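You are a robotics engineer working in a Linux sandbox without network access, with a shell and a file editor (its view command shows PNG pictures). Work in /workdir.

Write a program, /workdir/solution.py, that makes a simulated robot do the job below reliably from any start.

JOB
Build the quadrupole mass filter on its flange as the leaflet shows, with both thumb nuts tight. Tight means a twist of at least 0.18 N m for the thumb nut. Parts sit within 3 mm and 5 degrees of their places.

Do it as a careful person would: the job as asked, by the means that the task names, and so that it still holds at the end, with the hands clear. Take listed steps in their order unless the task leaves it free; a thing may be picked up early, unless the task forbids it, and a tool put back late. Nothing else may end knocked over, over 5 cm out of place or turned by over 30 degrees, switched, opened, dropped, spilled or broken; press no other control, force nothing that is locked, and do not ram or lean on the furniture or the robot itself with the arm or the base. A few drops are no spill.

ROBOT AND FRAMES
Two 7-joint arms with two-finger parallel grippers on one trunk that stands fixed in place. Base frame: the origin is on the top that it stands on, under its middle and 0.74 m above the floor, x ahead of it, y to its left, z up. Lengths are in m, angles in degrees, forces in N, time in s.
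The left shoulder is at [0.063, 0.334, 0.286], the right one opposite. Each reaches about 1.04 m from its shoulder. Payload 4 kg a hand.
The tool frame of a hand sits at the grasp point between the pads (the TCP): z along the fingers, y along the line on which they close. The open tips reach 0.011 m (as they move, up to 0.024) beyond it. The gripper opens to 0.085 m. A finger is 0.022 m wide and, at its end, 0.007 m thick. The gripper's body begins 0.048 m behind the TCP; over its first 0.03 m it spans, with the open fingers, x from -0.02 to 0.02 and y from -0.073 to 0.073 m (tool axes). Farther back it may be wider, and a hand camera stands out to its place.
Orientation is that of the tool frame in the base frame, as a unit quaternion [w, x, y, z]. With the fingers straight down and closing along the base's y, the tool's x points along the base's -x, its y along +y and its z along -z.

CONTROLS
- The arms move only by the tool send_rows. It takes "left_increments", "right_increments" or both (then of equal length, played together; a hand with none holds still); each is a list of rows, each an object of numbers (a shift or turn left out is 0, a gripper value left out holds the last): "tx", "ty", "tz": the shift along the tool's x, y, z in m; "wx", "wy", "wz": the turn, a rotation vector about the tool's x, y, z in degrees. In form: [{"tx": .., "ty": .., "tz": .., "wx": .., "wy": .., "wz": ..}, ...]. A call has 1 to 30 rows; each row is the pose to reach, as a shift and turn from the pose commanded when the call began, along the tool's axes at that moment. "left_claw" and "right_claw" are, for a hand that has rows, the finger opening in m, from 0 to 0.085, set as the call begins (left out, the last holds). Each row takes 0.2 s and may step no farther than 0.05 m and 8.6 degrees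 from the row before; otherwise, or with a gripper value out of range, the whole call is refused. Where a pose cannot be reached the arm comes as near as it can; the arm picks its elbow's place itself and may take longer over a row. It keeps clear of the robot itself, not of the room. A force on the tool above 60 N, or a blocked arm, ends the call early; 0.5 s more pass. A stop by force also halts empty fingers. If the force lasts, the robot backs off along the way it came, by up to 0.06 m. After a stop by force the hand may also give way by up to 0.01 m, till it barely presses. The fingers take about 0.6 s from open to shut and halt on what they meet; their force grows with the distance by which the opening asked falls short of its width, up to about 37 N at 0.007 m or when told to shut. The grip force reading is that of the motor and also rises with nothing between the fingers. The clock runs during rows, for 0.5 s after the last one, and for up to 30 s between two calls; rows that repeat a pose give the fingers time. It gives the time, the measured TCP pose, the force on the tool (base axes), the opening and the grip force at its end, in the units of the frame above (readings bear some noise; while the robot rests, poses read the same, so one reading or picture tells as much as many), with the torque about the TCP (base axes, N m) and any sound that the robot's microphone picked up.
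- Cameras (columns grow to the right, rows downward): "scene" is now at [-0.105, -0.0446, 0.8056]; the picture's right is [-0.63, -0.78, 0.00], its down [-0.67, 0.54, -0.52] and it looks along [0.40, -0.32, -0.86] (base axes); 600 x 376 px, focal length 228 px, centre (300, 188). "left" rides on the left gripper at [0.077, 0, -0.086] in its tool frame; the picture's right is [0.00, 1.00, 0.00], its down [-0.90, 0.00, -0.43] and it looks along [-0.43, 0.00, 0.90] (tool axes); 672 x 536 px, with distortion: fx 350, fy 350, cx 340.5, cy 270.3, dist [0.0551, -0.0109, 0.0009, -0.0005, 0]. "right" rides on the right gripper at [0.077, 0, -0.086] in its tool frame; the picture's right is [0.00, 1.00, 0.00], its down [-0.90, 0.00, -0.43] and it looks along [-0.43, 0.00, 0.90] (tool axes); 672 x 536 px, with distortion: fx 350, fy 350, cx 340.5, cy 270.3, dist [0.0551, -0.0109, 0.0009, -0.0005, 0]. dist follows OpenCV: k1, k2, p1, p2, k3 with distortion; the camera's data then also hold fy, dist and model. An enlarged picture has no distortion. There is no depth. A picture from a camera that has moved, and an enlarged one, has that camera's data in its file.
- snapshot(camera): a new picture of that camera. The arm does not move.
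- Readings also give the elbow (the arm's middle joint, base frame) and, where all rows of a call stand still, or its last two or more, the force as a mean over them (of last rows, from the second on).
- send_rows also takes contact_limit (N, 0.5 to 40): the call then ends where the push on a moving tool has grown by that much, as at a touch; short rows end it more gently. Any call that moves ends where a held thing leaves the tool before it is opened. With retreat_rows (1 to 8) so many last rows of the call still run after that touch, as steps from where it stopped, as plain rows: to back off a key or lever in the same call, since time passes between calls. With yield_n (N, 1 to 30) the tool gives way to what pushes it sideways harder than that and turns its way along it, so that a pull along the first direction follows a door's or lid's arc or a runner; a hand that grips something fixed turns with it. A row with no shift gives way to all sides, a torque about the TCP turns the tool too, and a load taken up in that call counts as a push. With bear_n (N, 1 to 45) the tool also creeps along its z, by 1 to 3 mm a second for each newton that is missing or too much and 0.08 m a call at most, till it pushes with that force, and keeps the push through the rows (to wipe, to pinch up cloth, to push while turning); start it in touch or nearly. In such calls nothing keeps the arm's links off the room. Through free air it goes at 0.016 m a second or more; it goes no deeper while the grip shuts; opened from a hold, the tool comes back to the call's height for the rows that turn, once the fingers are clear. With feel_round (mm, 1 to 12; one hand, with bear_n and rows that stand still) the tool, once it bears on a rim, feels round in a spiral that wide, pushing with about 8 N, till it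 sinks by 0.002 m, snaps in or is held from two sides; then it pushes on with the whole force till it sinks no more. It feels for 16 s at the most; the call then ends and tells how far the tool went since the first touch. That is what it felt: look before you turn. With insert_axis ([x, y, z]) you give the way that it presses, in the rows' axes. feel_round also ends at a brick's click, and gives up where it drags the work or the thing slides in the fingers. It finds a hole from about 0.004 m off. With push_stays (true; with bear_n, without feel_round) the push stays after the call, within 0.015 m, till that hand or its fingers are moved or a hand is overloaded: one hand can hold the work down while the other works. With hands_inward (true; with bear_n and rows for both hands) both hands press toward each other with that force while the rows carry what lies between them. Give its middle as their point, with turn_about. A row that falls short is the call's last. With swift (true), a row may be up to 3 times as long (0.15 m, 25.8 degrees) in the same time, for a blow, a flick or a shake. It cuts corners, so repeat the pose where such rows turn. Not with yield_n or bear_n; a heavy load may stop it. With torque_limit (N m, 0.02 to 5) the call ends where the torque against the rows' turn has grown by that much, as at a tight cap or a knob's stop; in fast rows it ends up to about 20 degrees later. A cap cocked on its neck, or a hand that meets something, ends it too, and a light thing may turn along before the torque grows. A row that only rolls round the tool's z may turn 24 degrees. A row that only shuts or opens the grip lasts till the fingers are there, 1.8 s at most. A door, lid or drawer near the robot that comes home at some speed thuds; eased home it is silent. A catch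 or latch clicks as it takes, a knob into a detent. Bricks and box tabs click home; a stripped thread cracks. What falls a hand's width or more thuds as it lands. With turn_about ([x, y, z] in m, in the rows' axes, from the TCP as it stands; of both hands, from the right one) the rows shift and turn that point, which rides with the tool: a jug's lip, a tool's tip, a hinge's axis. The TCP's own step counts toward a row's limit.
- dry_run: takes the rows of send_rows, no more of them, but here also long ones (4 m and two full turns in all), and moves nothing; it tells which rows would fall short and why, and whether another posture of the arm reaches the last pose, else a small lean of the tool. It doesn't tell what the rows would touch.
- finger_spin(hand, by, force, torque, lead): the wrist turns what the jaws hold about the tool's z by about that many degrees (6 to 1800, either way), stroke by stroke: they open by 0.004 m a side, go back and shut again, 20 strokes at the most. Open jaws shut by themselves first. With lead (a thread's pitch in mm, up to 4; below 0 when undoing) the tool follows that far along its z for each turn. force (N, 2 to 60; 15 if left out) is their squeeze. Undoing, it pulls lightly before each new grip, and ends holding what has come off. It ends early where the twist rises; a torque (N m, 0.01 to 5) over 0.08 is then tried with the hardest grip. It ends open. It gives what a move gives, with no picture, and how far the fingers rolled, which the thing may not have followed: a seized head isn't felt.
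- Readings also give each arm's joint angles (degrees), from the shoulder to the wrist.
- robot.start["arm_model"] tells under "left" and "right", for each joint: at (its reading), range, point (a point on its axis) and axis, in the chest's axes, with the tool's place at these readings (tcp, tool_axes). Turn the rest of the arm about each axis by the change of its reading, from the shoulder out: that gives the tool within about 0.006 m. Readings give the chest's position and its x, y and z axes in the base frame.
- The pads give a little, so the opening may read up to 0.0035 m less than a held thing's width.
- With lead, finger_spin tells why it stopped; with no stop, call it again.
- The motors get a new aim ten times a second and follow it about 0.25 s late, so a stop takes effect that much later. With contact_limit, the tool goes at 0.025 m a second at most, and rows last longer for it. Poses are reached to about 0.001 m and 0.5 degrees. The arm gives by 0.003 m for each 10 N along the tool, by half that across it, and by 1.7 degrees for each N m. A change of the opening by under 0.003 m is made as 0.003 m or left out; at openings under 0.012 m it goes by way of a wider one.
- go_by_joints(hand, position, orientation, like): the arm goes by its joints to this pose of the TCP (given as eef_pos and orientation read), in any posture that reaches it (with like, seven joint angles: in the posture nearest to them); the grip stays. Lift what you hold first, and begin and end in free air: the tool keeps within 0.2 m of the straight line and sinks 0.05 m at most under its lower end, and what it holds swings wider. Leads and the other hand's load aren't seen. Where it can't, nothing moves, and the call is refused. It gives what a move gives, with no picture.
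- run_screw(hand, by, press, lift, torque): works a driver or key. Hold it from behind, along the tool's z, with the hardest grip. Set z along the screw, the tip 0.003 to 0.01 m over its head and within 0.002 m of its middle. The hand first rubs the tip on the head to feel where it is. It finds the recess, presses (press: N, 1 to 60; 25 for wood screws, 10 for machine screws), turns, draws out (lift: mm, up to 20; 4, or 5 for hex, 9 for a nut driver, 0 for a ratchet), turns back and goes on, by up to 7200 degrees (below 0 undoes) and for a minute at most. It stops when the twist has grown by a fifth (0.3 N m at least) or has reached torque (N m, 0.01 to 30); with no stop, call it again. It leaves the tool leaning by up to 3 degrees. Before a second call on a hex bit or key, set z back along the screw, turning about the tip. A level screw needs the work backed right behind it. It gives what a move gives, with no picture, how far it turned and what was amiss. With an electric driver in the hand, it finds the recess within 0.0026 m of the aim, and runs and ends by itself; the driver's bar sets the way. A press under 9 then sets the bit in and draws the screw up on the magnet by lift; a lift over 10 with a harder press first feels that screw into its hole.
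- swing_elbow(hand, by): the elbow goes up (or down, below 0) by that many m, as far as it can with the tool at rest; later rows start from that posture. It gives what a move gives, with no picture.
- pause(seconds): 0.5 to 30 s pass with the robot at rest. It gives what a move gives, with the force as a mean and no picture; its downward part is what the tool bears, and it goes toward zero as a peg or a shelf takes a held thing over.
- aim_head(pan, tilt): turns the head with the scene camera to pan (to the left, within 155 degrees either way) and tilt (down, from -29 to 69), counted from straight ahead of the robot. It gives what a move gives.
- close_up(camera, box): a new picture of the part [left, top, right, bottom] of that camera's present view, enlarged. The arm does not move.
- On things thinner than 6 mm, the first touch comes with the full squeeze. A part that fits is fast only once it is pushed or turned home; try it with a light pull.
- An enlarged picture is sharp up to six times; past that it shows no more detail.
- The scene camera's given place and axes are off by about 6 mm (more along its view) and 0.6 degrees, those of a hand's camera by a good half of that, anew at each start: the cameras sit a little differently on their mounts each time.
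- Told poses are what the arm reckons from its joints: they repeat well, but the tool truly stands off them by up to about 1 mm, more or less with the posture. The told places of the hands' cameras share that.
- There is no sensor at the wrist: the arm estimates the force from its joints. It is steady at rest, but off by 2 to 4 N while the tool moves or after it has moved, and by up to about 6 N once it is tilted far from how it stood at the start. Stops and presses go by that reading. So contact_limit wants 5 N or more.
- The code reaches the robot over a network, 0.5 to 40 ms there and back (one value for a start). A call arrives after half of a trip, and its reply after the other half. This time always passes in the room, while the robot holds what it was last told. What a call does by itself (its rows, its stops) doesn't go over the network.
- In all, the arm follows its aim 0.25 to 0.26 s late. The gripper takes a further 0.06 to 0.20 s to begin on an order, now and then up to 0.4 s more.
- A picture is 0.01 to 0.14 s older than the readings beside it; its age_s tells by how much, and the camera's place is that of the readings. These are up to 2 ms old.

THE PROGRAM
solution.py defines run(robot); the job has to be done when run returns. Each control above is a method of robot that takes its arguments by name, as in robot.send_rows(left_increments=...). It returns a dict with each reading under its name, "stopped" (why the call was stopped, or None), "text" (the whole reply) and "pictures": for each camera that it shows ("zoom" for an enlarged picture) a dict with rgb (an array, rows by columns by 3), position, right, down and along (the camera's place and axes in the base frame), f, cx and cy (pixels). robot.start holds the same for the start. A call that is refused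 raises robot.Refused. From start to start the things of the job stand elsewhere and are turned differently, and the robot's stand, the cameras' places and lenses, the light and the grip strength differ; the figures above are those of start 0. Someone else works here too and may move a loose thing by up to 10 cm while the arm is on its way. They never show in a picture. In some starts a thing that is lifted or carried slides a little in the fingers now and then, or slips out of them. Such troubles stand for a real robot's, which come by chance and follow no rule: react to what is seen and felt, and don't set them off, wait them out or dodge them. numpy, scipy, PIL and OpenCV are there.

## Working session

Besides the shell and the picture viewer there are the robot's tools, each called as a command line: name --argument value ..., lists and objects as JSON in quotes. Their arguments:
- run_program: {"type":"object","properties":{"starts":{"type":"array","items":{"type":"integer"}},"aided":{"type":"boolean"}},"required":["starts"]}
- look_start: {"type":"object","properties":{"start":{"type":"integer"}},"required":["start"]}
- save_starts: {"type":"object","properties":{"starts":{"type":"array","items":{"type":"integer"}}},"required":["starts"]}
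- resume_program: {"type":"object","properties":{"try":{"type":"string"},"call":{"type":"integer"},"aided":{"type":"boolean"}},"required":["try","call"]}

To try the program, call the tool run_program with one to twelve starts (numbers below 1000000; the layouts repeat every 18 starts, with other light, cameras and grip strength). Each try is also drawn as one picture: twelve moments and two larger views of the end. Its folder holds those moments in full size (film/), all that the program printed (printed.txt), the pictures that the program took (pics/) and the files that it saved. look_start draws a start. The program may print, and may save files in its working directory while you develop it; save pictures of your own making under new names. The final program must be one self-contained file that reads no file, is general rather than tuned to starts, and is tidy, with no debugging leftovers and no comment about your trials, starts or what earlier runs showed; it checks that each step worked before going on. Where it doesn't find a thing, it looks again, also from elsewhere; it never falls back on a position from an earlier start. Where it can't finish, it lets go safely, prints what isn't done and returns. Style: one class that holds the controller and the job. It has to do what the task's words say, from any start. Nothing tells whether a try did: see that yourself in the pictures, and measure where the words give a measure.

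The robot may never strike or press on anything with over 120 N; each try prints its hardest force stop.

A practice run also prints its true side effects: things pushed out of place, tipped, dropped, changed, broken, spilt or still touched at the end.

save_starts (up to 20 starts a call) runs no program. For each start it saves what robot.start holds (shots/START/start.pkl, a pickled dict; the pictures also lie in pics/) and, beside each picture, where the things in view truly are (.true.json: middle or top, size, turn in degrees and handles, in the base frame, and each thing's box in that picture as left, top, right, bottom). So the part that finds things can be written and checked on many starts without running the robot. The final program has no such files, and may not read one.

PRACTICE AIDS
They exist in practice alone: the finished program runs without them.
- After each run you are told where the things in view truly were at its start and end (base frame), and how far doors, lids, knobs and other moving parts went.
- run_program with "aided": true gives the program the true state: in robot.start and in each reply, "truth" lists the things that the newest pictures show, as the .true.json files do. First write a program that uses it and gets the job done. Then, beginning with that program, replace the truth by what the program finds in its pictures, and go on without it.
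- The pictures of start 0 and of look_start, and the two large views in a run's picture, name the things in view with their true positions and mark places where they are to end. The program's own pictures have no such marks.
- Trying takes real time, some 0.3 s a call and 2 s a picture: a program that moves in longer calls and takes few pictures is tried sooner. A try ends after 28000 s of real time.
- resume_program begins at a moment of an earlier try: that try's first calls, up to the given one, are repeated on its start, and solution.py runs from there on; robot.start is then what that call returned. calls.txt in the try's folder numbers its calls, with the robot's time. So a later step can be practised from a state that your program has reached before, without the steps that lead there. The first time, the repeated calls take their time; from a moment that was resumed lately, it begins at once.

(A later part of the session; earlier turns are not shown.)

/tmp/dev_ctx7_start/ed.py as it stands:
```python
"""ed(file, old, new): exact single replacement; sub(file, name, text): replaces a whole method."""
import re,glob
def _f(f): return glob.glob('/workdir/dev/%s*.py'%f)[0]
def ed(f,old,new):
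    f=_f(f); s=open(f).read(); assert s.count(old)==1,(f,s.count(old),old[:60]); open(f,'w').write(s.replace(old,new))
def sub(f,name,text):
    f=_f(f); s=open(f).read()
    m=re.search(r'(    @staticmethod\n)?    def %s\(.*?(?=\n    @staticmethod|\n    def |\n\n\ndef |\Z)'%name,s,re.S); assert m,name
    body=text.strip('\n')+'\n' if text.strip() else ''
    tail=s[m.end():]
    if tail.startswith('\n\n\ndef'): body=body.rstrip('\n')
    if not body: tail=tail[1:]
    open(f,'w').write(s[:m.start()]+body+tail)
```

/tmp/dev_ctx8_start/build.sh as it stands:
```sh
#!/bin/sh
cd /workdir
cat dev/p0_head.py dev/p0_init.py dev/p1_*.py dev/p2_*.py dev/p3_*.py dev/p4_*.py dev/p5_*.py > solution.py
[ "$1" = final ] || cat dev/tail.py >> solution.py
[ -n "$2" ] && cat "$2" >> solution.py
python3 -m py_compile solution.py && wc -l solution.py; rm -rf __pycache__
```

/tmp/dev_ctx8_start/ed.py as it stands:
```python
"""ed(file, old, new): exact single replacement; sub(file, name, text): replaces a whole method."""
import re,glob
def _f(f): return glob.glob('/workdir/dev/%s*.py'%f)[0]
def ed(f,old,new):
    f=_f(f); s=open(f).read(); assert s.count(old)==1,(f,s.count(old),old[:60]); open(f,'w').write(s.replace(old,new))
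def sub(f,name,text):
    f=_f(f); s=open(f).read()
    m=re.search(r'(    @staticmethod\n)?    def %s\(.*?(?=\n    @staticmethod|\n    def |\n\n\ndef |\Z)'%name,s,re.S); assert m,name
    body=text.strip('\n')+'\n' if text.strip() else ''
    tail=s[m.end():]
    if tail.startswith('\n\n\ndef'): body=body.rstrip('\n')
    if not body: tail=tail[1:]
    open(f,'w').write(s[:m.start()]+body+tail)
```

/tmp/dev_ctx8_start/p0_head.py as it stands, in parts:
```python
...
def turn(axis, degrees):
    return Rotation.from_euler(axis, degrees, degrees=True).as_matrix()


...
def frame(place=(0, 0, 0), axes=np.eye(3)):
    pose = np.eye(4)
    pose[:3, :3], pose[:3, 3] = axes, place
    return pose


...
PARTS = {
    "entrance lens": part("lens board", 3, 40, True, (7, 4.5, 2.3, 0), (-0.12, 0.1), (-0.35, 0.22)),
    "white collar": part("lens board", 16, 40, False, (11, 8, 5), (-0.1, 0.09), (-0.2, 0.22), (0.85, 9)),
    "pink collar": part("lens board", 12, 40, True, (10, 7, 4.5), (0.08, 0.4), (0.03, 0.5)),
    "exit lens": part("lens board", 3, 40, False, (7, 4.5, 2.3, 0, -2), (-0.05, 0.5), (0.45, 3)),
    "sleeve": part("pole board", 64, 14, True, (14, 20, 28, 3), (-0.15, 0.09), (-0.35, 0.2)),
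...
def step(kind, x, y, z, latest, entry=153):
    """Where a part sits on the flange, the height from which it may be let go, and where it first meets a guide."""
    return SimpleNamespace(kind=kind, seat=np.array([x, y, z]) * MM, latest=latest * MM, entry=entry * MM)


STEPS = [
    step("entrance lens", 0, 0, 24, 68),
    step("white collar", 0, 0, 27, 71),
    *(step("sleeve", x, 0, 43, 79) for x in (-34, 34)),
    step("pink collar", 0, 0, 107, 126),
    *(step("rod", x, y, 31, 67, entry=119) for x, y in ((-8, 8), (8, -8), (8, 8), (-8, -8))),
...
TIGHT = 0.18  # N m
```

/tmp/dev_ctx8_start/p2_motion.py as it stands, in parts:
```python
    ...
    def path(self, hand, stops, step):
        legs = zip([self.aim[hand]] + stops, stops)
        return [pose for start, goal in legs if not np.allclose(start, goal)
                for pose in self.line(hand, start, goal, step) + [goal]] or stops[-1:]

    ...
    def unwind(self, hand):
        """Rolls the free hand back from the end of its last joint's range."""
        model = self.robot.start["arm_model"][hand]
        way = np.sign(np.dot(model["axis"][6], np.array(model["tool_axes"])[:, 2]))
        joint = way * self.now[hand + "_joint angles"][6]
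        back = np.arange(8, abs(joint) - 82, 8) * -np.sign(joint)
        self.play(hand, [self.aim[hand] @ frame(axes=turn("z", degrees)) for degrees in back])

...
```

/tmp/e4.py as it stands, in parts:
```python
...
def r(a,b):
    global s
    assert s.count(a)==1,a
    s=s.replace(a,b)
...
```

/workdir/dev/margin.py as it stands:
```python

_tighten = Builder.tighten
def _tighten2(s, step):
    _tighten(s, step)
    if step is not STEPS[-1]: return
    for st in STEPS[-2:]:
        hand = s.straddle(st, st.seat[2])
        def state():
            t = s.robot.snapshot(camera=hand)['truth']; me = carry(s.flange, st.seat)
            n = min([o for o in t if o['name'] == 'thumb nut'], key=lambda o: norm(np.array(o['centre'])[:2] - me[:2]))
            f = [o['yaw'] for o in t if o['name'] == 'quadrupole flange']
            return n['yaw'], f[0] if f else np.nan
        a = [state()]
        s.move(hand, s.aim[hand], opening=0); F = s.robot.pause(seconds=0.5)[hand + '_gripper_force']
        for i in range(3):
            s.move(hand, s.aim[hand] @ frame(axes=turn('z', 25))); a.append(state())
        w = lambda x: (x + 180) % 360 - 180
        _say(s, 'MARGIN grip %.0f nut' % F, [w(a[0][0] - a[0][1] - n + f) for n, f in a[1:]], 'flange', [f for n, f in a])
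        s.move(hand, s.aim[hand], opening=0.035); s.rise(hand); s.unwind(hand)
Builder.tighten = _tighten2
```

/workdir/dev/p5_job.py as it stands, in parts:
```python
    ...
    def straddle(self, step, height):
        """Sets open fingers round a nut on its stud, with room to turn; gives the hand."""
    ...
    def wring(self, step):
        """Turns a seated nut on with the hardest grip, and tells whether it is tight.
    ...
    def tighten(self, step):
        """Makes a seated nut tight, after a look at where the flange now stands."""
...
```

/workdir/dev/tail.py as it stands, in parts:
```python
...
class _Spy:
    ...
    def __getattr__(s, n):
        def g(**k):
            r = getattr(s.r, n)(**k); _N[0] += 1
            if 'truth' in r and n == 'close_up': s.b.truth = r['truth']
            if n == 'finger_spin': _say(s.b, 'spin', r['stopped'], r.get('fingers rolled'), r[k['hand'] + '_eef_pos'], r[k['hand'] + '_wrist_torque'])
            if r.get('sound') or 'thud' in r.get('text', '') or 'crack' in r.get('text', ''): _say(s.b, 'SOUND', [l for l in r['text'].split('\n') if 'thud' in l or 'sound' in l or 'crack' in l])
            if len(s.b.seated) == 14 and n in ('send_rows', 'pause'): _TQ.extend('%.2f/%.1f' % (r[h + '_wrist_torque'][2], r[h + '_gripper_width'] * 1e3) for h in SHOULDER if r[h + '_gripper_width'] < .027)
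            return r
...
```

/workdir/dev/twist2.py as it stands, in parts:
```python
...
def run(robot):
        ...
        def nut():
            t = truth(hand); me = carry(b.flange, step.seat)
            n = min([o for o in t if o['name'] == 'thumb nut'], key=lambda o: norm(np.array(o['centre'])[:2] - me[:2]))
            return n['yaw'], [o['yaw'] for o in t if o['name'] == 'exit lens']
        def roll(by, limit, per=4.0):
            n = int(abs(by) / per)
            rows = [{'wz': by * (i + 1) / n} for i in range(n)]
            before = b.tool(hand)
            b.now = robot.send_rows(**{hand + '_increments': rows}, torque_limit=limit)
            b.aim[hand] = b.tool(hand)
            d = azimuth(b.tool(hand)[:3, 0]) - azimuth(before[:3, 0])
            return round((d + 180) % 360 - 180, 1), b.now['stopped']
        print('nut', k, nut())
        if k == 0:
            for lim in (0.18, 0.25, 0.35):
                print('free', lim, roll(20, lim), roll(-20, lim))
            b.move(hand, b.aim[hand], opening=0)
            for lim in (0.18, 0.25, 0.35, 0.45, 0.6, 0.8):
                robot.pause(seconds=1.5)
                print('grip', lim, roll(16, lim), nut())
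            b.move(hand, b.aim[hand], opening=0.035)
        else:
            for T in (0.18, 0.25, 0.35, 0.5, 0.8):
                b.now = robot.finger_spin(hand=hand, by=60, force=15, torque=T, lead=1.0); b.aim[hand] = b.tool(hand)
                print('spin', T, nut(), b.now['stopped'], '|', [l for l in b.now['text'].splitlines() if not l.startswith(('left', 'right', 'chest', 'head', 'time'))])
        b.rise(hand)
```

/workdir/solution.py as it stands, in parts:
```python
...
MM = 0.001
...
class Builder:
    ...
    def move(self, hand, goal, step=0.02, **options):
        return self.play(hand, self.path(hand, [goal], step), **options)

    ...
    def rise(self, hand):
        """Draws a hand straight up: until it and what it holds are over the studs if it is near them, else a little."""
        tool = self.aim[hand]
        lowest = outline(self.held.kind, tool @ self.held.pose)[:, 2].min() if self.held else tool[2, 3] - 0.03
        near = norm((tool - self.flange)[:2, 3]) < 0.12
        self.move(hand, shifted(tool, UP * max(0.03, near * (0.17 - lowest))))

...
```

```bash
cd /workdir && grep -E "wring| spin (None|the)|MARGIN|RAISE|feel_home|inspect nut|let_go at 1[34]" runs/056_start214/dev.txt | cut -c1-330; for s in 212 220 218; do echo == $s; grep -E "wring| spin (None|the)" runs/056_start$s/dev.txt | cut -c1-330; done; sed -n '/    def install(/,/    def straddle(/p' solution.py
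```

```text
 272.6 #194 RAISE in play RuntimeError('the pink collar slipped out of the fingers')
 565.7 #419 feel_home None F [4.0, -0.3, 6.8] | ["left joints allow a turn about the tool's z of: [270.0, -140.0]", 'the left tool went since the first touch: [-0.0015, 0.0005, -0.0011]'] (0.0s)
 565.7 #419 let_go at 132.9 F [4.0, -0.3, 6.8]
 601.7 #447 let_go at 143.0 F [-1.8, -1.5, 1.3]
 606.7 #453 inspect nut [-34.9   1.  140.7] y-0.0 t0.1 pic112 sup 0.72 ERR [-1.6  1.5 -1.5] tt0 (0.3s)
 613.5 #457 spin None 720.0 [0.3457, -0.1898, 0.1676] [0.0, -0.01, -0.27]
 665.3 #458 spin None 720.0 [0.346, -0.19, 0.166] [-0.14, 0.17, -0.07]
 725.2 #459 spin None 720.0 [0.3458, -0.1899, 0.165] [0.02, -0.06, -0.03]
 789.9 #465 inspect nut [-34.1  -0.1 137. ] y0.0 t0.0 pic114 sup 0.80 ERR [-0.9  0.8  0.7] tt0 (0.3s)
 807.2 #478 RAISE in play RuntimeError('the nut slipped out of the fingers')
 816.5 #491 inspect nut None pic122 sup 0.19 0.16 0.15 0.19 0.11 0.17  (2.2s)
 864.7 #509 let_go at 13.1 F [-2.2, 3.7, -0.4]
 879.4 #524 inspect nut None pic132 sup 0.15 0.12 0.11 0.16 0.15 0.10  (2.2s)
 921.9 #551 let_go at 144.7 F [1.3, 1.0, -0.4]
 927.3 #557 inspect nut [ 34.3   0.5 141.7] y-0.0 t0.0 pic141 sup 0.63 0.75 ERR [-0.8  1.1 -0.6] tt0 (0.3s)
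 934.0 #561 spin None 720.0 [0.4136, -0.1897, 0.1683] [-0.11, -0.15, 0.03]
 985.9 #562 spin None 720.0 [0.4139, -0.1897, 0.1649] [-0.21, -0.35, -0.2]
1050.4 #568 inspect nut [ 34.1   0.4 138. ] y-0.0 t0.0 pic143 sup 0.77 ERR [-0.4  0.8 -0.4] tt0 (0.2s)
1051.7 #572 inspect nut [-34.1   0.1 136.6] y0.0 t0.0 pic145 sup 0.88 ERR [-0.7  0.7  0.2] tt0 (0.3s)
1068.9 #586 wring True -0.01/24.1 -0.06/24.1 0.15/24.1 0.21/24.1 0.09/24.1 0.47/24.1 0.26/24.1 0.37/24.1 0.42/24.1 (0.1s)
1072.3 #590 inspect nut [ 34.1  -0.2 139.3] y-0.0 t0.0 pic147 sup 0.61 0.83 ERR [-0.7  0.4  0.9] tt0 (0.3s)
1102.6 #618 wring False 0.08/25.1 0.10/25.1 0.04/25.1 -0.03/25.1 0.32/25.1 0.22/25.1 0.21/25.1 0.11/25.1 0.10/25.1 0.10/25.1 0.07/25.1 0.02/25.1 -0.18/25.1 0.08/25.1 0.08/25.1 0.15/25.1 0.07/25.1 0.00/25.1 -0.05/25.1 0.08/25.1 0.10/25.1 -0.02/25.1 0.22/25.1 (0.1s)
1104.1 #622 inspect nut [ 34.1  -0.2 139.3] y0.0 t0.0 pic149 sup 0.61 0.81 ERR [-0.8  0.4  0.9] tt0 (0.3s)
1110.8 #626 spin the twist at the wrist rose to the torque asked for 612.0 [0.4138, -0.19, 0.1649] [0.0, -0.14, -0.08]
1189.8 #649 wring True 0.10/25.1 0.05/25.1 0.14/24.8 0.18/24.4 0.34/24.1 0.44/24.1 0.31/24.4 0.31/24.4 0.36/24.4 0.37/24.4 0.41/24.8 (0.1s)
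1200.5 #661 MARGIN grip 43 nut [6.0, 27.0, 28.0] flange [0.0, 0.0, 0.0, 0.0]
1214.5 #675 MARGIN grip 43 nut [2.0, 3.0, 3.0] flange [0.0, 0.0, 0.0, 0.0]
== 212
 557.0 #438 spin None 720.0 [0.3462, -0.1901, 0.1676] [-0.01, -0.23, -0.08]
 608.7 #439 spin None 720.0 [0.346, -0.1902, 0.1647] [0.04, 0.09, -0.08]
 705.7 #475 spin None 720.0 [0.4147, -0.1895, 0.1698] [-0.12, 0.2, -0.15]
 755.5 #476 spin None 720.0 [0.4153, -0.1903, 0.1685] [-0.27, 0.03, -0.1]
 816.9 #477 spin None 720.0 [0.4157, -0.1902, 0.1675] [-0.14, 0.06, 0.04]
 877.4 #478 spin the twist at the wrist rose to the torque asked for 42.0 [0.4156, -0.1906, 0.167] [-0.08, 0.13, -0.21]
 928.1 #516 wring False -0.09/25.2 -0.10/25.2 -0.09/25.2 -0.08/25.2 -0.07/25.2 -0.10/25.2 -0.10/25.2 -0.08/25.2 -0.09/25.2 -0.07/25.2 -0.06/25.2 -0.07/25.2 0.04/25.2 -0.03/25.2 -0.05/25.2 -0.05/25.2 -0.13/25.2 -0.08/25.2 -0.09/25.2 -0.16/25.2 -0.10/25.2 -0.19/25.2 -0.23/25.2 (0.1s)
 936.5 #524 spin the twist at the wrist rose to the torque asked for 648.0 [0.346, -0.1903, 0.1657] [-0.02, 0.28, -0.02]
1009.6 #542 wring True 0.10/24.8 0.12/24.8 0.30/24.0 0.27/24.4 0.41/24.4 0.15/24.8 (0.2s)
1029.7 #559 wring True 0.07/25.2 0.05/25.2 0.20/24.8 0.25/24.0 0.15/24.4 0.20/24.4 0.30/24.4 0.26/24.8 (0.0s)
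== 220
 597.1 #444 spin None 720.0 [0.3457, -0.1905, 0.1691] [-0.48, -0.09, 0.14]
 648.9 #445 spin None 720.0 [0.3461, -0.19, 0.1671] [-0.28, -0.25, 0.19]
 709.7 #446 spin None 720.0 [0.3459, -0.19, 0.1656] [-0.15, 0.24, 0.23]
 770.5 #447 spin the twist at the wrist rose to the torque asked for 55.0 [0.3458, -0.1904, 0.1656] [-0.27, -0.13, 0.08]
 827.5 #485 spin None 720.0 [0.4136, -0.1902, 0.1716] [-0.24, 0.25, 0.23]
 877.2 #486 spin None 720.0 [0.4134, -0.1901, 0.1705] [-0.57, -0.02, 0.15]
 937.4 #487 spin None 720.0 [0.4139, -0.1896, 0.1696] [-0.45, 0.02, 0.15]
 997.3 #488 spin the twist at the wrist rose to the torque asked for 11.0 [0.4139, -0.19, 0.1693] [-0.34, -0.05, 0.07]
1031.9 #510 wring True 0.28/24.4 0.28/24.4 0.40/24.4 0.40/24.4 0.41/24.8 0.26/25.2 0.06/25.2 (0.0s)
1054.3 #530 wring True 0.13/24.8 0.23/24.8 0.49/25.2 0.28/25.2 0.22/25.2 0.15/25.2 0.13/24.8 0.20/24.1 0.29/24.4 0.26/24.4 0.18/24.8 (0.1s)
== 218
 588.4 #447 spin None 720.0 [0.3459, -0.1902, 0.1683] [-0.05, -0.1, 0.14]
 640.1 #448 spin None 720.0 [0.3461, -0.1907, 0.1673] [0.06, -0.04, 0.07]
 699.9 #449 spin None 720.0 [0.3461, -0.19, 0.1661] [-0.07, -0.02, 0.13]
 760.1 #450 spin the twist at the wrist rose to the torque asked for 37.0 [0.3461, -0.1905, 0.1657] [-0.05, 0.05, 0.16]
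 811.4 #485 spin None 720.0 [0.4137, -0.1911, 0.1697] [-0.05, 0.1, 0.2]
 861.3 #486 spin None 720.0 [0.4142, -0.19, 0.1685] [-0.11, 0.03, 0.21]
 921.5 #487 spin None 720.0 [0.4146, -0.1909, 0.1677] [-0.08, 0.05, 0.17]
 981.6 #488 spin the twist at the wrist rose to the torque asked for 37.0 [0.4147, -0.1916, 0.1677] [-0.32, -0.21, 0.19]
1016.6 #510 wring True 0.09/24.8 0.15/24.8 0.34/23.9 0.34/23.9 0.24/24.5 0.27/24.5 0.47/24.5 0.67/24.8 (0.0s)
1036.2 #527 wring True 0.25/25.2 0.30/25.2 0.28/24.8 0.37/23.9 0.49/24.5 0.50/24.5 0.23/24.5 0.57/24.8 (0.0s)
    def install(self, step):
        """Puts a part into its seat; each round begins with a look at how far that has come."""
        self.released = []
        for attempt in range(16):
            try:
                near = any(norm((place - self.flange[:3, 3])[:2]) < 0.09 for place in self.released)
                pose = self.inspect(step) if near else None
                height = None if pose is None else (inv(self.flange) @ pose)[2, 3]
                if pose is None:
                    self.fetch(step, self.locate(step.kind, attempt))
                elif height < step.seat[2] + 1.8 * MM + 0.04 * PARTS[step.kind].height:
                    self.seated.append(step)
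                    return
                elif step.kind == "nut" and height < THREAD_START + 2 * MM:
                    self.run_down(step, height)
                else:
                    self.free(step, pose)
            except self.setbacks as setback:
                print(f"Setback: {setback}.")
                self.recover()
        raise RuntimeError(f"the {step.kind} is not in its seat")

    def fetch(self, step, parts):
        """Brings one of the parts to its seat or, if that cannot be done, to where it can be taken better."""
        grasp = self.approach(parts, step, detour=5) if len(self.missed) < 2 else None
        if grasp is None:
            self.missed = []
            self.push(max(parts, key=lambda one: one.merit))
            return
        self.take(grasp)
        if not self.move(grasp.hand, shifted(self.aim[grasp.hand], 36 * MM * UP), 0.008, contact_limit=15):
            raise RuntimeError(f"the {step.kind} does not come free")
        if grasp.direct:
            self.carry_to_flange(step)
            self.lower(step, *self.enter(step))
        else:
            self.set_down()

    def free(self, step, pose):
        """Takes hold of a part that hangs above its seat, and works it down."""
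        grasp = self.approach([SimpleNamespace(kind=step.kind, pose=pose, merit=0, looks=[])], step, np.inf)
        if grasp is None:
            self.missed = []
            raise RuntimeError(f"the {step.kind} hangs where it cannot be taken")
        self.take(grasp)
        held = inv(self.flange) @ self.aim[grasp.hand] @ self.held.pose
        spin = frame(axes=turn("z", azimuth(held[:3, 0])))
        options = self.placings(grasp.hand, step, grasp.hold)
        release = min(options, key=lambda option: norm(option[1] - spin))[2]
        any(self.ease_past(step, spin, max(held[2, 3], release + 6 * MM), attempt) for attempt in range(4))
        self.lower(step, spin, release)

    def straddle(self, step, height):
```

```bash
cd /workdir && python3 - <<'EOF'
s=open('dev/twist2.py').read()
head=s[:s.index("        print('nut', k, nut())")]
body='''        print('nut', k, nut())
        for w in (23, 22, 21, 20, 19, 18, 17, 0):
            b.move(hand, b.aim[hand], opening=0.035)
            if k: b.move(hand, b.aim[hand], opening=0)
            b.move(hand, b.aim[hand], opening=w * MM); f0 = b.now[hand + '_gripper_force']; p = robot.pause(seconds=0.5)
            log = []
            for i in range(9):
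                roll(5, 5, per=5); log.append('%.1f/%.0f' % (b.now[hand + '_gripper_width'] * 1e3, b.now[hand + '_gripper_force']))
            print(w, 'F %.0f %.0f w %.1f' % (f0, p[hand + '_gripper_force'], p[hand + '_gripper_width'] * 1e3), ' '.join(log), nut()[0])
            b.move(hand, b.aim[hand], opening=0.035); roll(-45, 5, per=15)
        b.rise(hand)
'''
open('dev/twist4.py','w').write(head+body)
EOF
cat /tmp/final_v2.py dev/twist4.py > solution.py
```

```text
(no output)
```

resume_program --try "051_start221" --call 540 --aided true

```text
start 221: the program ran to its end; ended at 1269 s after 263 calls; force stops 0; side effects: none; picture: runs/057_start221/film.png
truly, at the start (base frame, m): entrance lens middle [0.034, -0.205, 0.018], turned -8.0 degrees; white pole collar middle [0.161, -0.252, 0.022], turned 60.0 degrees; pink pole collar middle [0.175, -0.143, 0.022], turned -7.0 degrees; exit lens middle [0.044, -0.13, 0.02], turned -8.0 degrees; pole rod middle [0.577, -0.141, 0.058], turned 7.0 degrees; pole rod middle [0.621, -0.136, 0.058], turned 7.0 degrees; pole rod middle [0.665, -0.13, 0.058], turned 7.0 degrees; pole rod middle [0.708, -0.125, 0.058], turned 7.0 degrees; long sleeve middle [0.584, -0.197, 0.04], turned 7.0 degrees; long sleeve middle [0.715, -0.181, 0.04], turned 7.0 degrees; short spacer middle [0.6, -0.167, 0.016], turned -142.0 degrees; thumb nut middle [0.606, -0.25, 0.016], turned -178.0 degrees; thumb nut middle [0.672, -0.227, 0.016], turned 108.0 degrees; blue lab t-shirt middle [0.267, 0.042, 0.044], its own corners (two of the hem, then the upper outer ends) [[0.276, -0.052, 0.004], [0.248, 0.052, 0.002], [0.396, -0.038, 0.012], [0.208, -0.027, 0.001]], the middle of its top edge [0.3, 0.153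, 0.004], 12% lying open; quadrupole flange middle [0.38, -0.19, 0.077], turned 0.0 degrees; quadrupole leaflet middle [0.703, 0.08, 0.133], turned -7.0 degrees
truly, at the end (base frame, m): entrance lens middle [0.38, -0.19, 0.025], turned 0.0 degrees; white pole collar middle [0.38, -0.19, 0.035], turned 180.0 degrees; pink pole collar middle [0.38, -0.19, 0.113], turned 0.0 degrees; exit lens middle [0.38, -0.19, 0.137], turned 0.0 degrees; pole rod middle [0.388, -0.182, 0.081], turned -15.0 degrees; pole rod middle [0.372, -0.182, 0.081], turned 19.0 degrees; pole rod middle [0.388, -0.198, 0.081], turned 12.0 degrees; pole rod middle [0.372, -0.198, 0.081], turned -15.0 degrees; long sleeve middle [0.346, -0.19, 0.075], turned -7.0 degrees; short spacer middle [0.346, -0.19, 0.126], turned -22.0 degrees; long sleeve middle [0.414, -0.19, 0.075], turned -8.0 degrees; short spacer middle [0.414, -0.19, 0.126], turned 144.0 degrees; thumb nut middle [0.414, -0.19, 0.144], turned 143.0 degrees; thumb nut middle [0.346, -0.19, 0.144], turned 90.0 degrees; quadrupole flange middle [0.38, -0.19, 0.077], turned 0.0 degrees; pole board middle [0.65, -0.189, 0.019], turned 7.0 degrees
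nut 0 (96.0, [0.0])
23 F 18 18 w 25.3 25.0/17 24.3/16 24.3/16 25.0/18 25.3/18 25.3/19 25.3/18 25.0/17 24.3/16 95.0
22 F 18 18 w 25.3 25.0/17 24.3/17 24.3/17 25.0/17 25.3/19 25.3/19 25.3/19 25.0/18 24.3/16 95.0
21 F 18 18 w 25.3 25.0/18 24.3/16 24.3/17 25.0/18 25.3/18 25.3/19 25.3/19 25.0/18 24.3/17 94.0
20 F 18 18 w 25.3 25.0/18 24.3/17 24.3/16 25.0/18 25.3/18 25.3/19 25.3/18 25.3/18 24.3/16 94.0
19 F 24 23 w 25.3 25.0/22 24.3/22 24.3/21 25.0/22 25.3/22 25.3/24 25.3/24 25.3/23 25.0/22 93.0
18 F 23 24 w 25.3 25.3/23 24.3/22 24.0/22 25.0/22 25.3/23 25.3/23 25.3/24 25.3/23 25.0/22 92.0
17 F 24 23 w 25.3 25.3/23 25.0/22 24.0/22 25.0/22 25.3/23 25.3/24 25.3/24 25.3/24 25.0/23 91.0
0 F 24 23 w 25.3 25.3/23 25.0/24 24.0/24 24.3/24 25.0/24 25.3/24 25.3/24 25.3/24 25.0/24 90.0
nut 1 (151.0, [0.0])
23 F 18 18 w 24.3 25.0/19 25.3/20 25.3/20 25.3/20 25.0/20 24.3/18 24.3/18 25.0/19 25.3/19 150.0
22 F 24 24 w 24.3 25.0/24 25.3/24 25.3/24 25.3/24 25.3/24 25.0/24 24.0/24 25.0/24 25.3/23 149.0
21 F 24 24 w 24.3 25.0/24 25.3/24 25.3/24 25.3/24 25.3/24 25.0/24 24.3/24 24.3/23 25.0/24 148.0
20 F 23 24 w 24.0 24.3/24 25.0/24 25.3/24 25.3/24 25.3/24 25.0/24 24.3/24 24.3/24 25.0/24 146.0
19 F 24 24 w 24.3 24.3/24 25.0/24 25.3/24 25.3/23 25.3/24 25.0/24 24.3/24 24.3/24 25.0/24 145.0
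18 F 24 24 w 24.3 24.3/24 25.0/24 25.3/24 25.3/24 25.3/24 25.3/23 25.0/24 24.0/24 25.0/23 144.0
17 F 23 24 w 24.3 24.0/23 25.0/24 25.3/24 25.3/24 25.3/24 25.3/24 25.0/24 24.0/24 24.3/24 143.0
0 F 24 24 w 24.3 24.0/24 25.0/24 25.3/23 25.3/24 25.3/24 25.3/24 25.0/24 24.3/24 24.3/24 143.0
```

```bash
cd /workdir && cp /tmp/final_v2.py solution.py && head -3 runs/057_start221/printed.txt
```

```text
nut 0 (96.0, [0.0])
23 F 18 18 w 25.3 25.0/17 24.3/16 24.3/16 25.0/18 25.3/18 25.3/19 25.3/18 25.0/17 24.3/16 95.0
22 F 18 18 w 25.3 25.0/17 24.3/17 24.3/17 25.0/17 25.3/19 25.3/19 25.3/19 25.0/18 24.3/16 95.0
```

```bash
cd /workdir && grep -n "TIGHT" dev/p*.py && python3 - <<'EOF'
import sys; sys.path.insert(0,'/workdir/dev')
from ed import ed, sub
sub('p5','wring','''    def wring(self, step):
        """Turns a seated nut on with a firm grip, and tells whether it is tight.

        It is once the wrist feels the twist asked for and the nut stands still, so that its corners prise the
        fingers open. The grip goes no harder than it needs to, or it would drag the flange round.
        """
        hand, width = self.straddle(step, step.seat[2]), PARTS["nut"].width
        for opening in (width - 2 * MM, width - 5 * MM, 0):
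            self.move(hand, self.aim[hand], opening=opening)
            self.now = self.robot.pause(seconds=0.5)
            if self.now[hand + "_gripper_force"] > FIRM_GRIP:
                break
        twists, widths, tight = [self.now[hand + "_wrist_torque"][2]], [self.now[hand + "_gripper_width"]], False
        while not tight and len(twists) < 22 and self.move(hand, self.aim[hand] @ frame(axes=turn("z", 5))):
            twists.append(self.now[hand + "_wrist_torque"][2])
            widths.append(self.now[hand + "_gripper_width"])
            tight = widths[-1] > min(widths) + 0.6 * MM and np.ptp(twists) > TIGHT
        self.move(hand, self.aim[hand], opening=width + 10 * MM)
        self.rise(hand)
        self.unwind(hand)
        return tight
''')
ed('p5','''            for step in STEPS[-2:]:
                self.tighten(step)''','''            for step in 2 * STEPS[-2:]:  # twice round, as drawing one side down may ease the other
                self.tighten(step)''')
EOF
grep -n -B6 -A6 "^TIGHT" dev/p0_head.py; grep -n '"nut"' dev/p0_head.py | head
```

```text
dev/p0_head.py:287:TIGHT = 0.18  # N m
dev/p5_job.py:123:            prised = widths[-1] > min(widths) + 0.6 * MM and np.ptp(twists) > TIGHT
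dev/p5_job.py:124:            tight = prised or min(twists[-2:]) > 2.3 * TIGHT
281-    step("exit lens", 0, 0, 134, 146),
282-    *(step("nut", x, 0, 137, 143) for x in (-34, 34)),
283-]
284-FLANGE_VIEWS = [(90, 22, 60), (-90, 22, -60), (0, 22, 0), (180, 22, 0), (45, 22, 0), (-135, 22, 0)]
285-STUD_STEP = 135 * MM  # below it the studs are a little thicker
286-THREAD_START = 143.3 * MM  # a nut slides down to here before it has to be turned
287:TIGHT = 0.18  # N m
157:    "nut": np.vstack([circle(12.4, 15, up=-1, outer=True), circle(12.8, 14.2, outer=True, rounding=0.01),
246:    "nut": [solid(0, 15, radius=12.8)],
265:    "nut": part("pole board", 15, 25, False, (10, 7.5, 5), (-0.25, 0.2), (-0.4, 0.25), (0, 0.56)),
282:    *(step("nut", x, 0, 137, 143) for x in (-34, 34)),
```

```bash
cd /workdir && sed -i 's/^TIGHT = 0.18  # N m$/TIGHT = 0.18  # N m\nFIRM_GRIP = 28  # N/' dev/p0_head.py && python3 - <<'EOF'
s=open('/workdir/dev/tail.py').read()
s=s.replace("'%.2f/%.1f' % (r[h + '_wrist_torque'][2], r[h + '_gripper_width'] * 1e3)","'%.2f/%.1f/%.0f' % (r[h + '_wrist_torque'][2], r[h + '_gripper_width'] * 1e3, r[h + '_gripper_force'])")
open('/workdir/dev/tail.py','w').write(s)
m=open('/workdir/dev/margin.py').read()
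m=m.replace("    if step is not STEPS[-1]: return\n","    s.rounds = getattr(s, 'rounds', 0) + 1\n    if s.rounds < 4: return\n").replace("for i in range(3):","for i in range(2):").replace("turn('z', 25)","turn('z', 20)")
open('/workdir/dev/margin.py','w').write(m)
EOF
rm -rf runs/05[2-7]*/pics; dev/build.sh dev dev/margin.py
```

```text
1751 solution.py
```

run_program --starts '[1077,214,216,220,223,213]' --aided true

```text
start 1077: the program ran to its end; ended at 1114 s after 612 calls; force stops 0; side effects: none; picture: runs/058_start1077/film.png
truly, at the start (base frame, m): entrance lens middle [0.049, -0.217, 0.018], turned -8.0 degrees; white pole collar middle [0.168, -0.233, 0.024], turned -8.0 degrees; pink pole collar middle [0.166, -0.174, 0.022], turned 172.0 degrees; exit lens middle [0.059, -0.141, 0.02], turned -8.0 degrees; pole rod middle [0.582, -0.136, 0.058], turned 3.0 degrees; pole rod middle [0.626, -0.133, 0.058], turned 3.0 degrees; pole rod middle [0.67, -0.131, 0.058], turned 3.0 degrees; pole rod middle [0.714, -0.129, 0.058], turned 3.0 degrees; long sleeve middle [0.585, -0.192, 0.04], turned 3.0 degrees; short spacer middle [0.647, -0.257, 0.016], turned 120.0 degrees; long sleeve middle [0.717, -0.185, 0.04], turned 3.0 degrees; short spacer middle [0.633, -0.205, 0.016], turned 96.0 degrees; thumb nut middle [0.578, -0.23, 0.016], turned -126.0 degrees; thumb nut middle [0.694, -0.238, 0.016], turned 3.0 degrees; quadrupole leaflet middle [0.73, 0.024, 0.133], turned -1.0 degrees; pole board middle [0.651, -0.188, 0.019], turned 3.0 degrees
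truly, at the end (base frame, m): entrance lens middle [0.379, -0.19, 0.025], turned -3.0 degrees; white pole collar middle [0.379, -0.191, 0.035], turned -3.0 degrees; pink pole collar middle [0.379, -0.19, 0.113], turned 177.0 degrees; exit lens middle [0.38, -0.191, 0.137], turned -3.0 degrees; pole rod middle [0.388, -0.183, 0.081], turned -14.0 degrees; pole rod middle [0.386, -0.199, 0.081], turned 11.0 degrees; pole rod middle [0.371, -0.182, 0.081], turned -7.0 degrees; pole rod middle [0.37, -0.198, 0.081], turned -15.0 degrees; long sleeve middle [0.345, -0.189, 0.075], turned -12.0 degrees; short spacer middle [0.346, -0.189, 0.126], turned 118.0 degrees; long sleeve middle [0.413, -0.193, 0.075], turned -27.0 degrees; short spacer middle [0.414, -0.193, 0.126], turned -174.0 degrees; thumb nut middle [0.345, -0.188, 0.144], turned 173.0 degrees; thumb nut middle [0.413, -0.193, 0.144], turned -73.0 degrees; blue lab t-shirt middle [0.267, 0.042, 0.044], its own corners (two of the hem, then the upper outer ends) [[0.276, -0.052, 0.004], [0.248, 0.052, 0.002], [0.396, -0.038, 0.012], [0.208, -0.027, 0.001]], the middle of its top edge [0.3, 0.153, 0.004], 12% lying open
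The mass filter is built, and both thumb nuts are tight.

start 214: the program ran to its end; ended at 1170 s after 679 calls; force stops 0; side effects: none; picture: runs/058_start214/film.png
truly, at the start (base frame, m): entrance lens middle [0.045, -0.209, 0.018], turned 4.0 degrees; white pole collar middle [0.165, -0.2, 0.024], turned 4.0 degrees; pink pole collar middle [0.159, -0.124, 0.022], turned 4.0 degrees; exit lens middle [0.039, -0.134, 0.02], turned 4.0 degrees; pole rod middle [0.584, -0.137, 0.058], turned 1.0 degrees; pole rod middle [0.628, -0.136, 0.058], turned 1.0 degrees; pole rod middle [0.672, -0.136, 0.058], turned 1.0 degrees; pole rod middle [0.716, -0.135, 0.058], turned 1.0 degrees; long sleeve middle [0.585, -0.193, 0.04], turned 1.0 degrees; short spacer middle [0.655, -0.251, 0.016], turned 149.0 degrees; long sleeve middle [0.717, -0.191, 0.04], turned 1.0 degrees; short spacer middle [0.691, -0.22, 0.016], turned -64.0 degrees; thumb nut middle [0.606, -0.248, 0.016], turned -35.0 degrees; blue lab t-shirt middle [0.267, 0.042, 0.044], its own corners (two of the hem, then the upper outer ends) [[0.276, -0.052, 0.004], [0.248, 0.052, 0.002], [0.396, -0.038, 0.012], [0.208, -0.027, 0.001]], the middle of its top edge [0.3, 0.153, 0.004], 12% lying open; quadrupole flange middle [0.38, -0.19, 0.077], turned 0.0 degrees; quadrupole leaflet middle [0.665, 0.055, 0.133], turned -15.0 degrees
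truly, at the end (base frame, m): entrance lens middle [0.379, -0.19, 0.025], turned -2.0 degrees; white pole collar middle [0.38, -0.189, 0.035], turned -2.0 degrees; pink pole collar middle [0.38, -0.189, 0.113], turned -2.0 degrees; exit lens middle [0.379, -0.189, 0.137], turned 178.0 degrees; pole rod middle [0.388, -0.182, 0.081], turned -12.0 degrees; pole rod middle [0.387, -0.197, 0.081], turned 15.0 degrees; pole rod middle [0.372, -0.182, 0.081], turned 16.0 degrees; pole rod middle [0.372, -0.197, 0.081], turned -12.0 degrees; long sleeve middle [0.346, -0.188, 0.075], turned -11.0 degrees; short spacer middle [0.414, -0.19, 0.126], turned 159.0 degrees; long sleeve middle [0.414, -0.19, 0.075], turned -29.0 degrees; short spacer middle [0.346, -0.188, 0.126], turned -62.0 degrees; thumb nut middle [0.414, -0.19, 0.144], turned -96.0 degrees; thumb nut middle [0.346, -0.189, 0.144], turned -86.0 degrees; blue lab t-shirt middle [0.267, 0.042, 0.044], its own corners (two of the hem, then the upper outer ends) [[0.276, -0.052, 0.004], [0.248, 0.052, 0.002], [0.396, -0.038, 0.012], [0.208, -0.027, 0.001]], the middle of its top edge [0.3, 0.153, 0.004], 12% lying open
Setback: the exit lens slipped out of the fingers.
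The mass filter is built, and both thumb nuts are tight.

start 216: the program ran to its end; ended at 1115 s after 604 calls; force stops 0; side effects: none; picture: runs/058_start216/film.png
truly, at the start (base frame, m): entrance lens middle [0.038, -0.2, 0.018], turned -4.0 degrees; white pole collar middle [0.159, -0.225, 0.024], turned -174.0 degrees; pink pole collar middle [0.163, -0.133, 0.022], turned -4.0 degrees; exit lens middle [0.043, -0.124, 0.02], turned -4.0 degrees; pole rod middle [0.601, -0.121, 0.058], turned -12.0 degrees; pole rod middle [0.644, -0.131, 0.058], turned -12.0 degrees; pole rod middle [0.687, -0.14, 0.058], turned -12.0 degrees; pole rod middle [0.73, -0.149, 0.058], turned -12.0 degrees; long sleeve middle [0.589, -0.176, 0.04], turned -12.0 degrees; short spacer middle [0.65, -0.18, 0.016], turned 15.0 degrees; long sleeve middle [0.718, -0.204, 0.04], turned -12.0 degrees; short spacer middle [0.619, -0.225, 0.016], turned -159.0 degrees; thumb nut middle [0.584, -0.21, 0.016], turned 80.0 degrees; thumb nut middle [0.674, -0.229, 0.016], turned -6.0 degrees; blue lab t-shirt middle [0.267, 0.042, 0.044], its own corners (two of the hem, then the upper outer ends) [[0.276, -0.052, 0.004], [0.248, 0.052, 0.002], [0.396, -0.039, 0.012], [0.208, -0.027, 0.001]], the middle of its top edge [0.3, 0.152, 0.004], 12% lying open; quadrupole flange middle [0.38, -0.19, 0.077], turned 0.0 degrees
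truly, at the end (base frame, m): entrance lens middle [0.379, -0.192, 0.025], turned -4.0 degrees; white pole collar middle [0.379, -0.191, 0.035], turned 176.0 degrees; pink pole collar middle [0.379, -0.191, 0.113], turned -3.0 degrees; exit lens middle [0.379, -0.191, 0.137], turned -3.0 degrees; pole rod middle [0.387, -0.2, 0.081], turned -10.0 degrees; pole rod middle [0.371, -0.182, 0.081], turned -4.0 degrees; pole rod middle [0.388, -0.184, 0.081], turned -39.0 degrees; pole rod middle [0.37, -0.198, 0.081], turned -41.0 degrees; long sleeve middle [0.345, -0.189, 0.075], turned -12.0 degrees; short spacer middle [0.413, -0.193, 0.126], turned -23.0 degrees; long sleeve middle [0.413, -0.193, 0.075], turned -13.0 degrees; short spacer middle [0.345, -0.189, 0.126], turned -146.0 degrees; thumb nut middle [0.345, -0.189, 0.144], turned -4.0 degrees; thumb nut middle [0.413, -0.193, 0.144], turned -90.0 degrees; blue lab t-shirt middle [0.267, 0.042, 0.044], its own corners (two of the hem, then the upper outer ends) [[0.276, -0.052, 0.004], [0.248, 0.052, 0.002], [0.396, -0.039, 0.012], [0.208, -0.027, 0.001]], the middle of its top edge [0.3, 0.152, 0.004], 12% lying open; quadrupole leaflet middle [0.637, 0.151, 0.133], turned -13.0 degrees
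The mass filter is built, and both thumb nuts are tight.

start 220: the program ran to its end; ended at 1119 s after 597 calls; force stops 0; side effects: none; picture: runs/058_start220/film.png
truly, at the start (base frame, m): entrance lens middle [0.047, -0.225, 0.018], turned 2.0 degrees; white pole collar middle [0.167, -0.222, 0.024], turned 2.0 degrees; pink pole collar middle [0.165, -0.146, 0.022], turned 2.0 degrees; exit lens middle [0.045, -0.149, 0.02], turned 2.0 degrees; pole rod middle [0.597, -0.125, 0.058], turned -8.0 degrees; pole rod middle [0.64, -0.131, 0.058], turned -8.0 degrees; pole rod middle [0.684, -0.137, 0.058], turned -8.0 degrees; pole rod middle [0.727, -0.143, 0.058], turned -8.0 degrees; long sleeve middle [0.589, -0.18, 0.04], turned -8.0 degrees; short spacer middle [0.648, -0.162, 0.016], turned 80.0 degrees; long sleeve middle [0.72, -0.199, 0.04], turned -8.0 degrees; short spacer middle [0.647, -0.217, 0.016], turned 101.0 degrees; thumb nut middle [0.591, -0.22, 0.016], turned 32.0 degrees; thumb nut middle [0.688, -0.247, 0.016], turned -8.0 degrees; quadrupole leaflet middle [0.678, 0.034, 0.133], turned 1.0 degrees; blue lab t-shirt middle [0.267, 0.042, 0.044], its own corners (two of the hem, then the upper outer ends) [[0.276, -0.052, 0.004], [0.248, 0.052, 0.002], [0.396, -0.039, 0.012], [0.208, -0.027, 0.001]], the middle of its top edge [0.3, 0.152, 0.004], 12% lying open
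truly, at the end (base frame, m): entrance lens middle [0.38, -0.19, 0.025], turned 0.0 degrees; white pole collar middle [0.38, -0.19, 0.035], turned 0.0 degrees; pink pole collar middle [0.38, -0.19, 0.113], turned 0.0 degrees; exit lens middle [0.38, -0.19, 0.137], turned 179.0 degrees; pole rod middle [0.387, -0.182, 0.081], turned -25.0 degrees; pole rod middle [0.388, -0.198, 0.081], turned -6.0 degrees; pole rod middle [0.371, -0.183, 0.081], turned -5.0 degrees; pole rod middle [0.371, -0.199, 0.081], turned -22.0 degrees; long sleeve middle [0.346, -0.19, 0.075], turned -23.0 degrees; short spacer middle [0.414, -0.19, 0.126], turned 14.0 degrees; long sleeve middle [0.414, -0.19, 0.075], turned -24.0 degrees; short spacer middle [0.346, -0.19, 0.126], turned 126.0 degrees; thumb nut middle [0.346, -0.19, 0.144], turned 25.0 degrees; thumb nut middle [0.414, -0.19, 0.144], turned -33.0 degrees; blue lab t-shirt middle [0.267, 0.042, 0.044], its own corners (two of the hem, then the upper outer ends) [[0.276, -0.052, 0.004], [0.248, 0.052, 0.002], [0.396, -0.039, 0.012], [0.208, -0.027, 0.001]], the middle of its top edge [0.3, 0.152, 0.004], 12% lying open
The mass filter is built, and both thumb nuts are tight.

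start 223: the program ran to its end; ended at 1128 s after 611 calls; force stops 0; side effects: none; picture: runs/058_start223/film.png
truly, at the start (base frame, m): entrance lens middle [0.053, -0.231, 0.018], turned 9.0 degrees; white pole collar middle [0.185, -0.221, 0.022], turned 91.0 degrees; pink pole collar middle [0.159, -0.137, 0.022], turned 9.0 degrees; exit lens middle [0.041, -0.156, 0.02], turned 9.0 degrees; pole rod middle [0.585, -0.155, 0.058], turned 10.0 degrees; pole rod middle [0.628, -0.148, 0.058], turned 10.0 degrees; pole rod middle [0.672, -0.14, 0.058], turned 10.0 degrees; pole rod middle [0.715, -0.132, 0.058], turned 10.0 degrees; long sleeve middle [0.595, -0.21, 0.04], turned 10.0 degrees; short spacer middle [0.638, -0.203, 0.016], turned 10.0 degrees; long sleeve middle [0.725, -0.187, 0.04], turned 10.0 degrees; short spacer middle [0.691, -0.21, 0.016], turned 9.0 degrees; thumb nut middle [0.607, -0.254, 0.016], turned -45.0 degrees; thumb nut middle [0.691, -0.248, 0.016], turned -141.0 degrees; quadrupole leaflet middle [0.632, 0.149, 0.133], turned 11.0 degrees; pole board middle [0.66, -0.199, 0.019], turned 10.0 degrees
truly, at the end (base frame, m): entrance lens middle [0.376, -0.193, 0.025], turned 173.0 degrees; white pole collar middle [0.376, -0.193, 0.035], turned 173.0 degrees; pink pole collar middle [0.376, -0.193, 0.113], turned -7.0 degrees; exit lens middle [0.376, -0.193, 0.137], turned 172.0 degrees; pole rod middle [0.385, -0.186, 0.081], turned -19.0 degrees; pole rod middle [0.383, -0.202, 0.081], turned 5.0 degrees; pole rod middle [0.369, -0.184, 0.081], turned 13.0 degrees; pole rod middle [0.367, -0.2, 0.081], turned -19.0 degrees; long sleeve middle [0.342, -0.188, 0.075], turned -27.0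 degrees; short spacer middle [0.343, -0.189, 0.126], turned 4.0 degrees; long sleeve middle [0.41, -0.197, 0.075], turned 61.0 degrees; short spacer middle [0.41, -0.197, 0.126], turned 79.0 degrees; thumb nut middle [0.343, -0.188, 0.144], turned -89.0 degrees; thumb nut middle [0.41, -0.197, 0.144], turned 104.0 degrees; blue lab t-shirt middle [0.267, 0.042, 0.044], its own corners (two of the hem, then the upper outer ends) [[0.276, -0.052, 0.004], [0.248, 0.052, 0.002], [0.396, -0.039, 0.012], [0.208, -0.027, 0.001]], the middle of its top edge [0.3, 0.152, 0.004], 12% lying open; quadrupole leaflet middle [0.632, 0.149, 0.133], turned 11.0 degrees
Setback: the fingers did not shut on the nut.
The mass filter is built, and both thumb nuts are tight.

start 213: the program ran to its end; ended at 1169 s after 638 calls; force stops 0; side effects: none; picture: runs/058_start213/film.png
truly, at the start (base frame, m): entrance lens middle [0.049, -0.217, 0.018], turned -8.0 degrees; white pole collar middle [0.168, -0.233, 0.024], turned -8.0 degrees; pink pole collar middle [0.166, -0.174, 0.022], turned 172.0 degrees; exit lens middle [0.059, -0.141, 0.02], turned -8.0 degrees; pole rod middle [0.582, -0.136, 0.058], turned 3.0 degrees; pole rod middle [0.626, -0.133, 0.058], turned 3.0 degrees; pole rod middle [0.67, -0.131, 0.058], turned 3.0 degrees; pole rod middle [0.714, -0.129, 0.058], turned 3.0 degrees; long sleeve middle [0.585, -0.192, 0.04], turned 3.0 degrees; short spacer middle [0.647, -0.257, 0.016], turned 120.0 degrees; long sleeve middle [0.717, -0.185, 0.04], turned 3.0 degrees; short spacer middle [0.633, -0.205, 0.016], turned 96.0 degrees; thumb nut middle [0.578, -0.23, 0.016], turned -126.0 degrees; thumb nut middle [0.694, -0.238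, 0.016], turned 3.0 degrees; quadrupole leaflet middle [0.73, 0.024, 0.133], turned -1.0 degrees; pole board middle [0.651, -0.188, 0.019], turned 3.0 degrees
truly, at the end (base frame, m): entrance lens middle [0.38, -0.19, 0.025], turned 0.0 degrees; white pole collar middle [0.38, -0.19, 0.035], turned 0.0 degrees; pink pole collar middle [0.38, -0.19, 0.113], turned 180.0 degrees; exit lens middle [0.38, -0.19, 0.137], turned 0.0 degrees; pole rod middle [0.388, -0.182, 0.081], turned -34.0 degrees; pole rod middle [0.372, -0.182, 0.081], turned 18.0 degrees; pole rod middle [0.388, -0.198, 0.081], turned -7.0 degrees; pole rod middle [0.372, -0.198, 0.081], turned -12.0 degrees; long sleeve middle [0.346, -0.19, 0.075], turned -11.0 degrees; short spacer middle [0.346, -0.19, 0.126], turned 119.0 degrees; long sleeve middle [0.414, -0.19, 0.075], turned -23.0 degrees; short spacer middle [0.414, -0.19, 0.126], turned -172.0 degrees; thumb nut middle [0.414, -0.19, 0.144], turned 120.0 degrees; thumb nut middle [0.346, -0.19, 0.144], turned -45.0 degrees; blue lab t-shirt middle [0.267, 0.042, 0.044], its own corners (two of the hem, then the upper outer ends) [[0.276, -0.052, 0.004], [0.248, 0.052, 0.002], [0.396, -0.038, 0.012], [0.208, -0.027, 0.001]], the middle of its top edge [0.3, 0.153, 0.004], 12% lying open
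Setback: the exit lens slipped out of the fingers.
Setback: the fingers did not shut on the nut.
The mass filter is built, and both thumb nuts are tight.
```

```bash
cd /workdir && cp /tmp/final_v2.py solution.py && for d in runs/058_*; do echo == $d; grep "wring" $d/dev.txt | awk '{n=0; s=""; for(i=1;i<=NF;i++) if($i ~ /\//) {n++; split($i,a,"/"); if(n<=6) s=s" "a[3]; last=a[3]}; printf "%s%d [%s .. %s]; ", ($0 ~ /True/ ? "" : "F"), n, s, last}'; echo; grep -h MARGIN $d/dev.txt | cut -c13-; done
```

```text
== runs/058_start1077
18 [ 21 20 21 20 42 41 .. 41]; 16 [ 16 21 20 21 42 41 .. 42]; 12 [ 17 16 25 25 41 42 .. 41]; 10 [ 20 20 20 20 41 41 .. 42]; 
MARGIN grip 43 nut [0.0, 4.0] flange [-3.0, -3.0, -3.0]
MARGIN grip 43 nut [1.0, 1.0] flange [-3.0, -4.0, -4.0]
== runs/058_start213
19 [ 17 17 21 21 35 35 .. 34]; 14 [ 3 3 21 21 35 35 .. 36]; 11 [ 17 17 20 21 34 35 .. 34]; 8 [ 18 18 17 17 34 34 .. 36]; 
MARGIN grip 36 nut [0.0, 4.0] flange [0.0, 0.0, 0.0]
MARGIN grip 36 nut [0.0, 1.0] flange [0.0, 0.0, 0.0]
== runs/058_start214
F27 [ 4 4 20 20 42 41 .. 41]; 16 [ 21 21 21 20 41 41 .. 39]; 20 [ 20 21 20 21 41 42 .. 43]; 10 [ 17 21 21 20 41 41 .. 42]; 14 [ 16 16 21 20 42 42 .. 42]; 
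MARGIN grip 42 nut [2.0, 2.0] flange [-1.0, -2.0, -2.0]
MARGIN grip 43 nut [0.0, 0.0] flange [-2.0, -2.0, -2.0]
== runs/058_start216
17 [ 18 18 18 18 36 36 .. 34]; 13 [ 17 18 18 18 36 35 .. 37]; 14 [ 17 18 18 18 36 36 .. 35]; 13 [ 17 17 17 17 36 36 .. 35]; 
MARGIN grip 37 nut [0.0, 3.0] flange [-2.0, -2.0, -2.0]
MARGIN grip 37 nut [1.0, 1.0] flange [-2.0, -2.0, -4.0]
== runs/058_start220
13 [ 3 3 20 21 20 21 .. 21]; 9 [ 2 2 21 21 21 20 .. 22]; 13 [ 4 4 21 21 20 20 .. 20]; 10 [ 2 3 20 20 21 20 .. 22]; 
MARGIN grip 22 nut [0.0, 2.0] flange [0.0, 0.0, 0.0]
MARGIN grip 22 nut [0.0, 0.0] flange [0.0, 0.0, 0.0]
== runs/058_start223
18 [ 18 18 23 23 38 38 .. 36]; 16 [ 17 17 22 23 38 38 .. 37]; 12 [ 18 18 23 23 38 38 .. 36]; 9 [ 17 18 23 22 38 37 .. 38]; 
MARGIN grip 38 nut [0.0, 4.0] flange [-3.0, -3.0, -4.0]
MARGIN grip 39 nut [0.0, 1.0] flange [-4.0, -6.0, -7.0]
```

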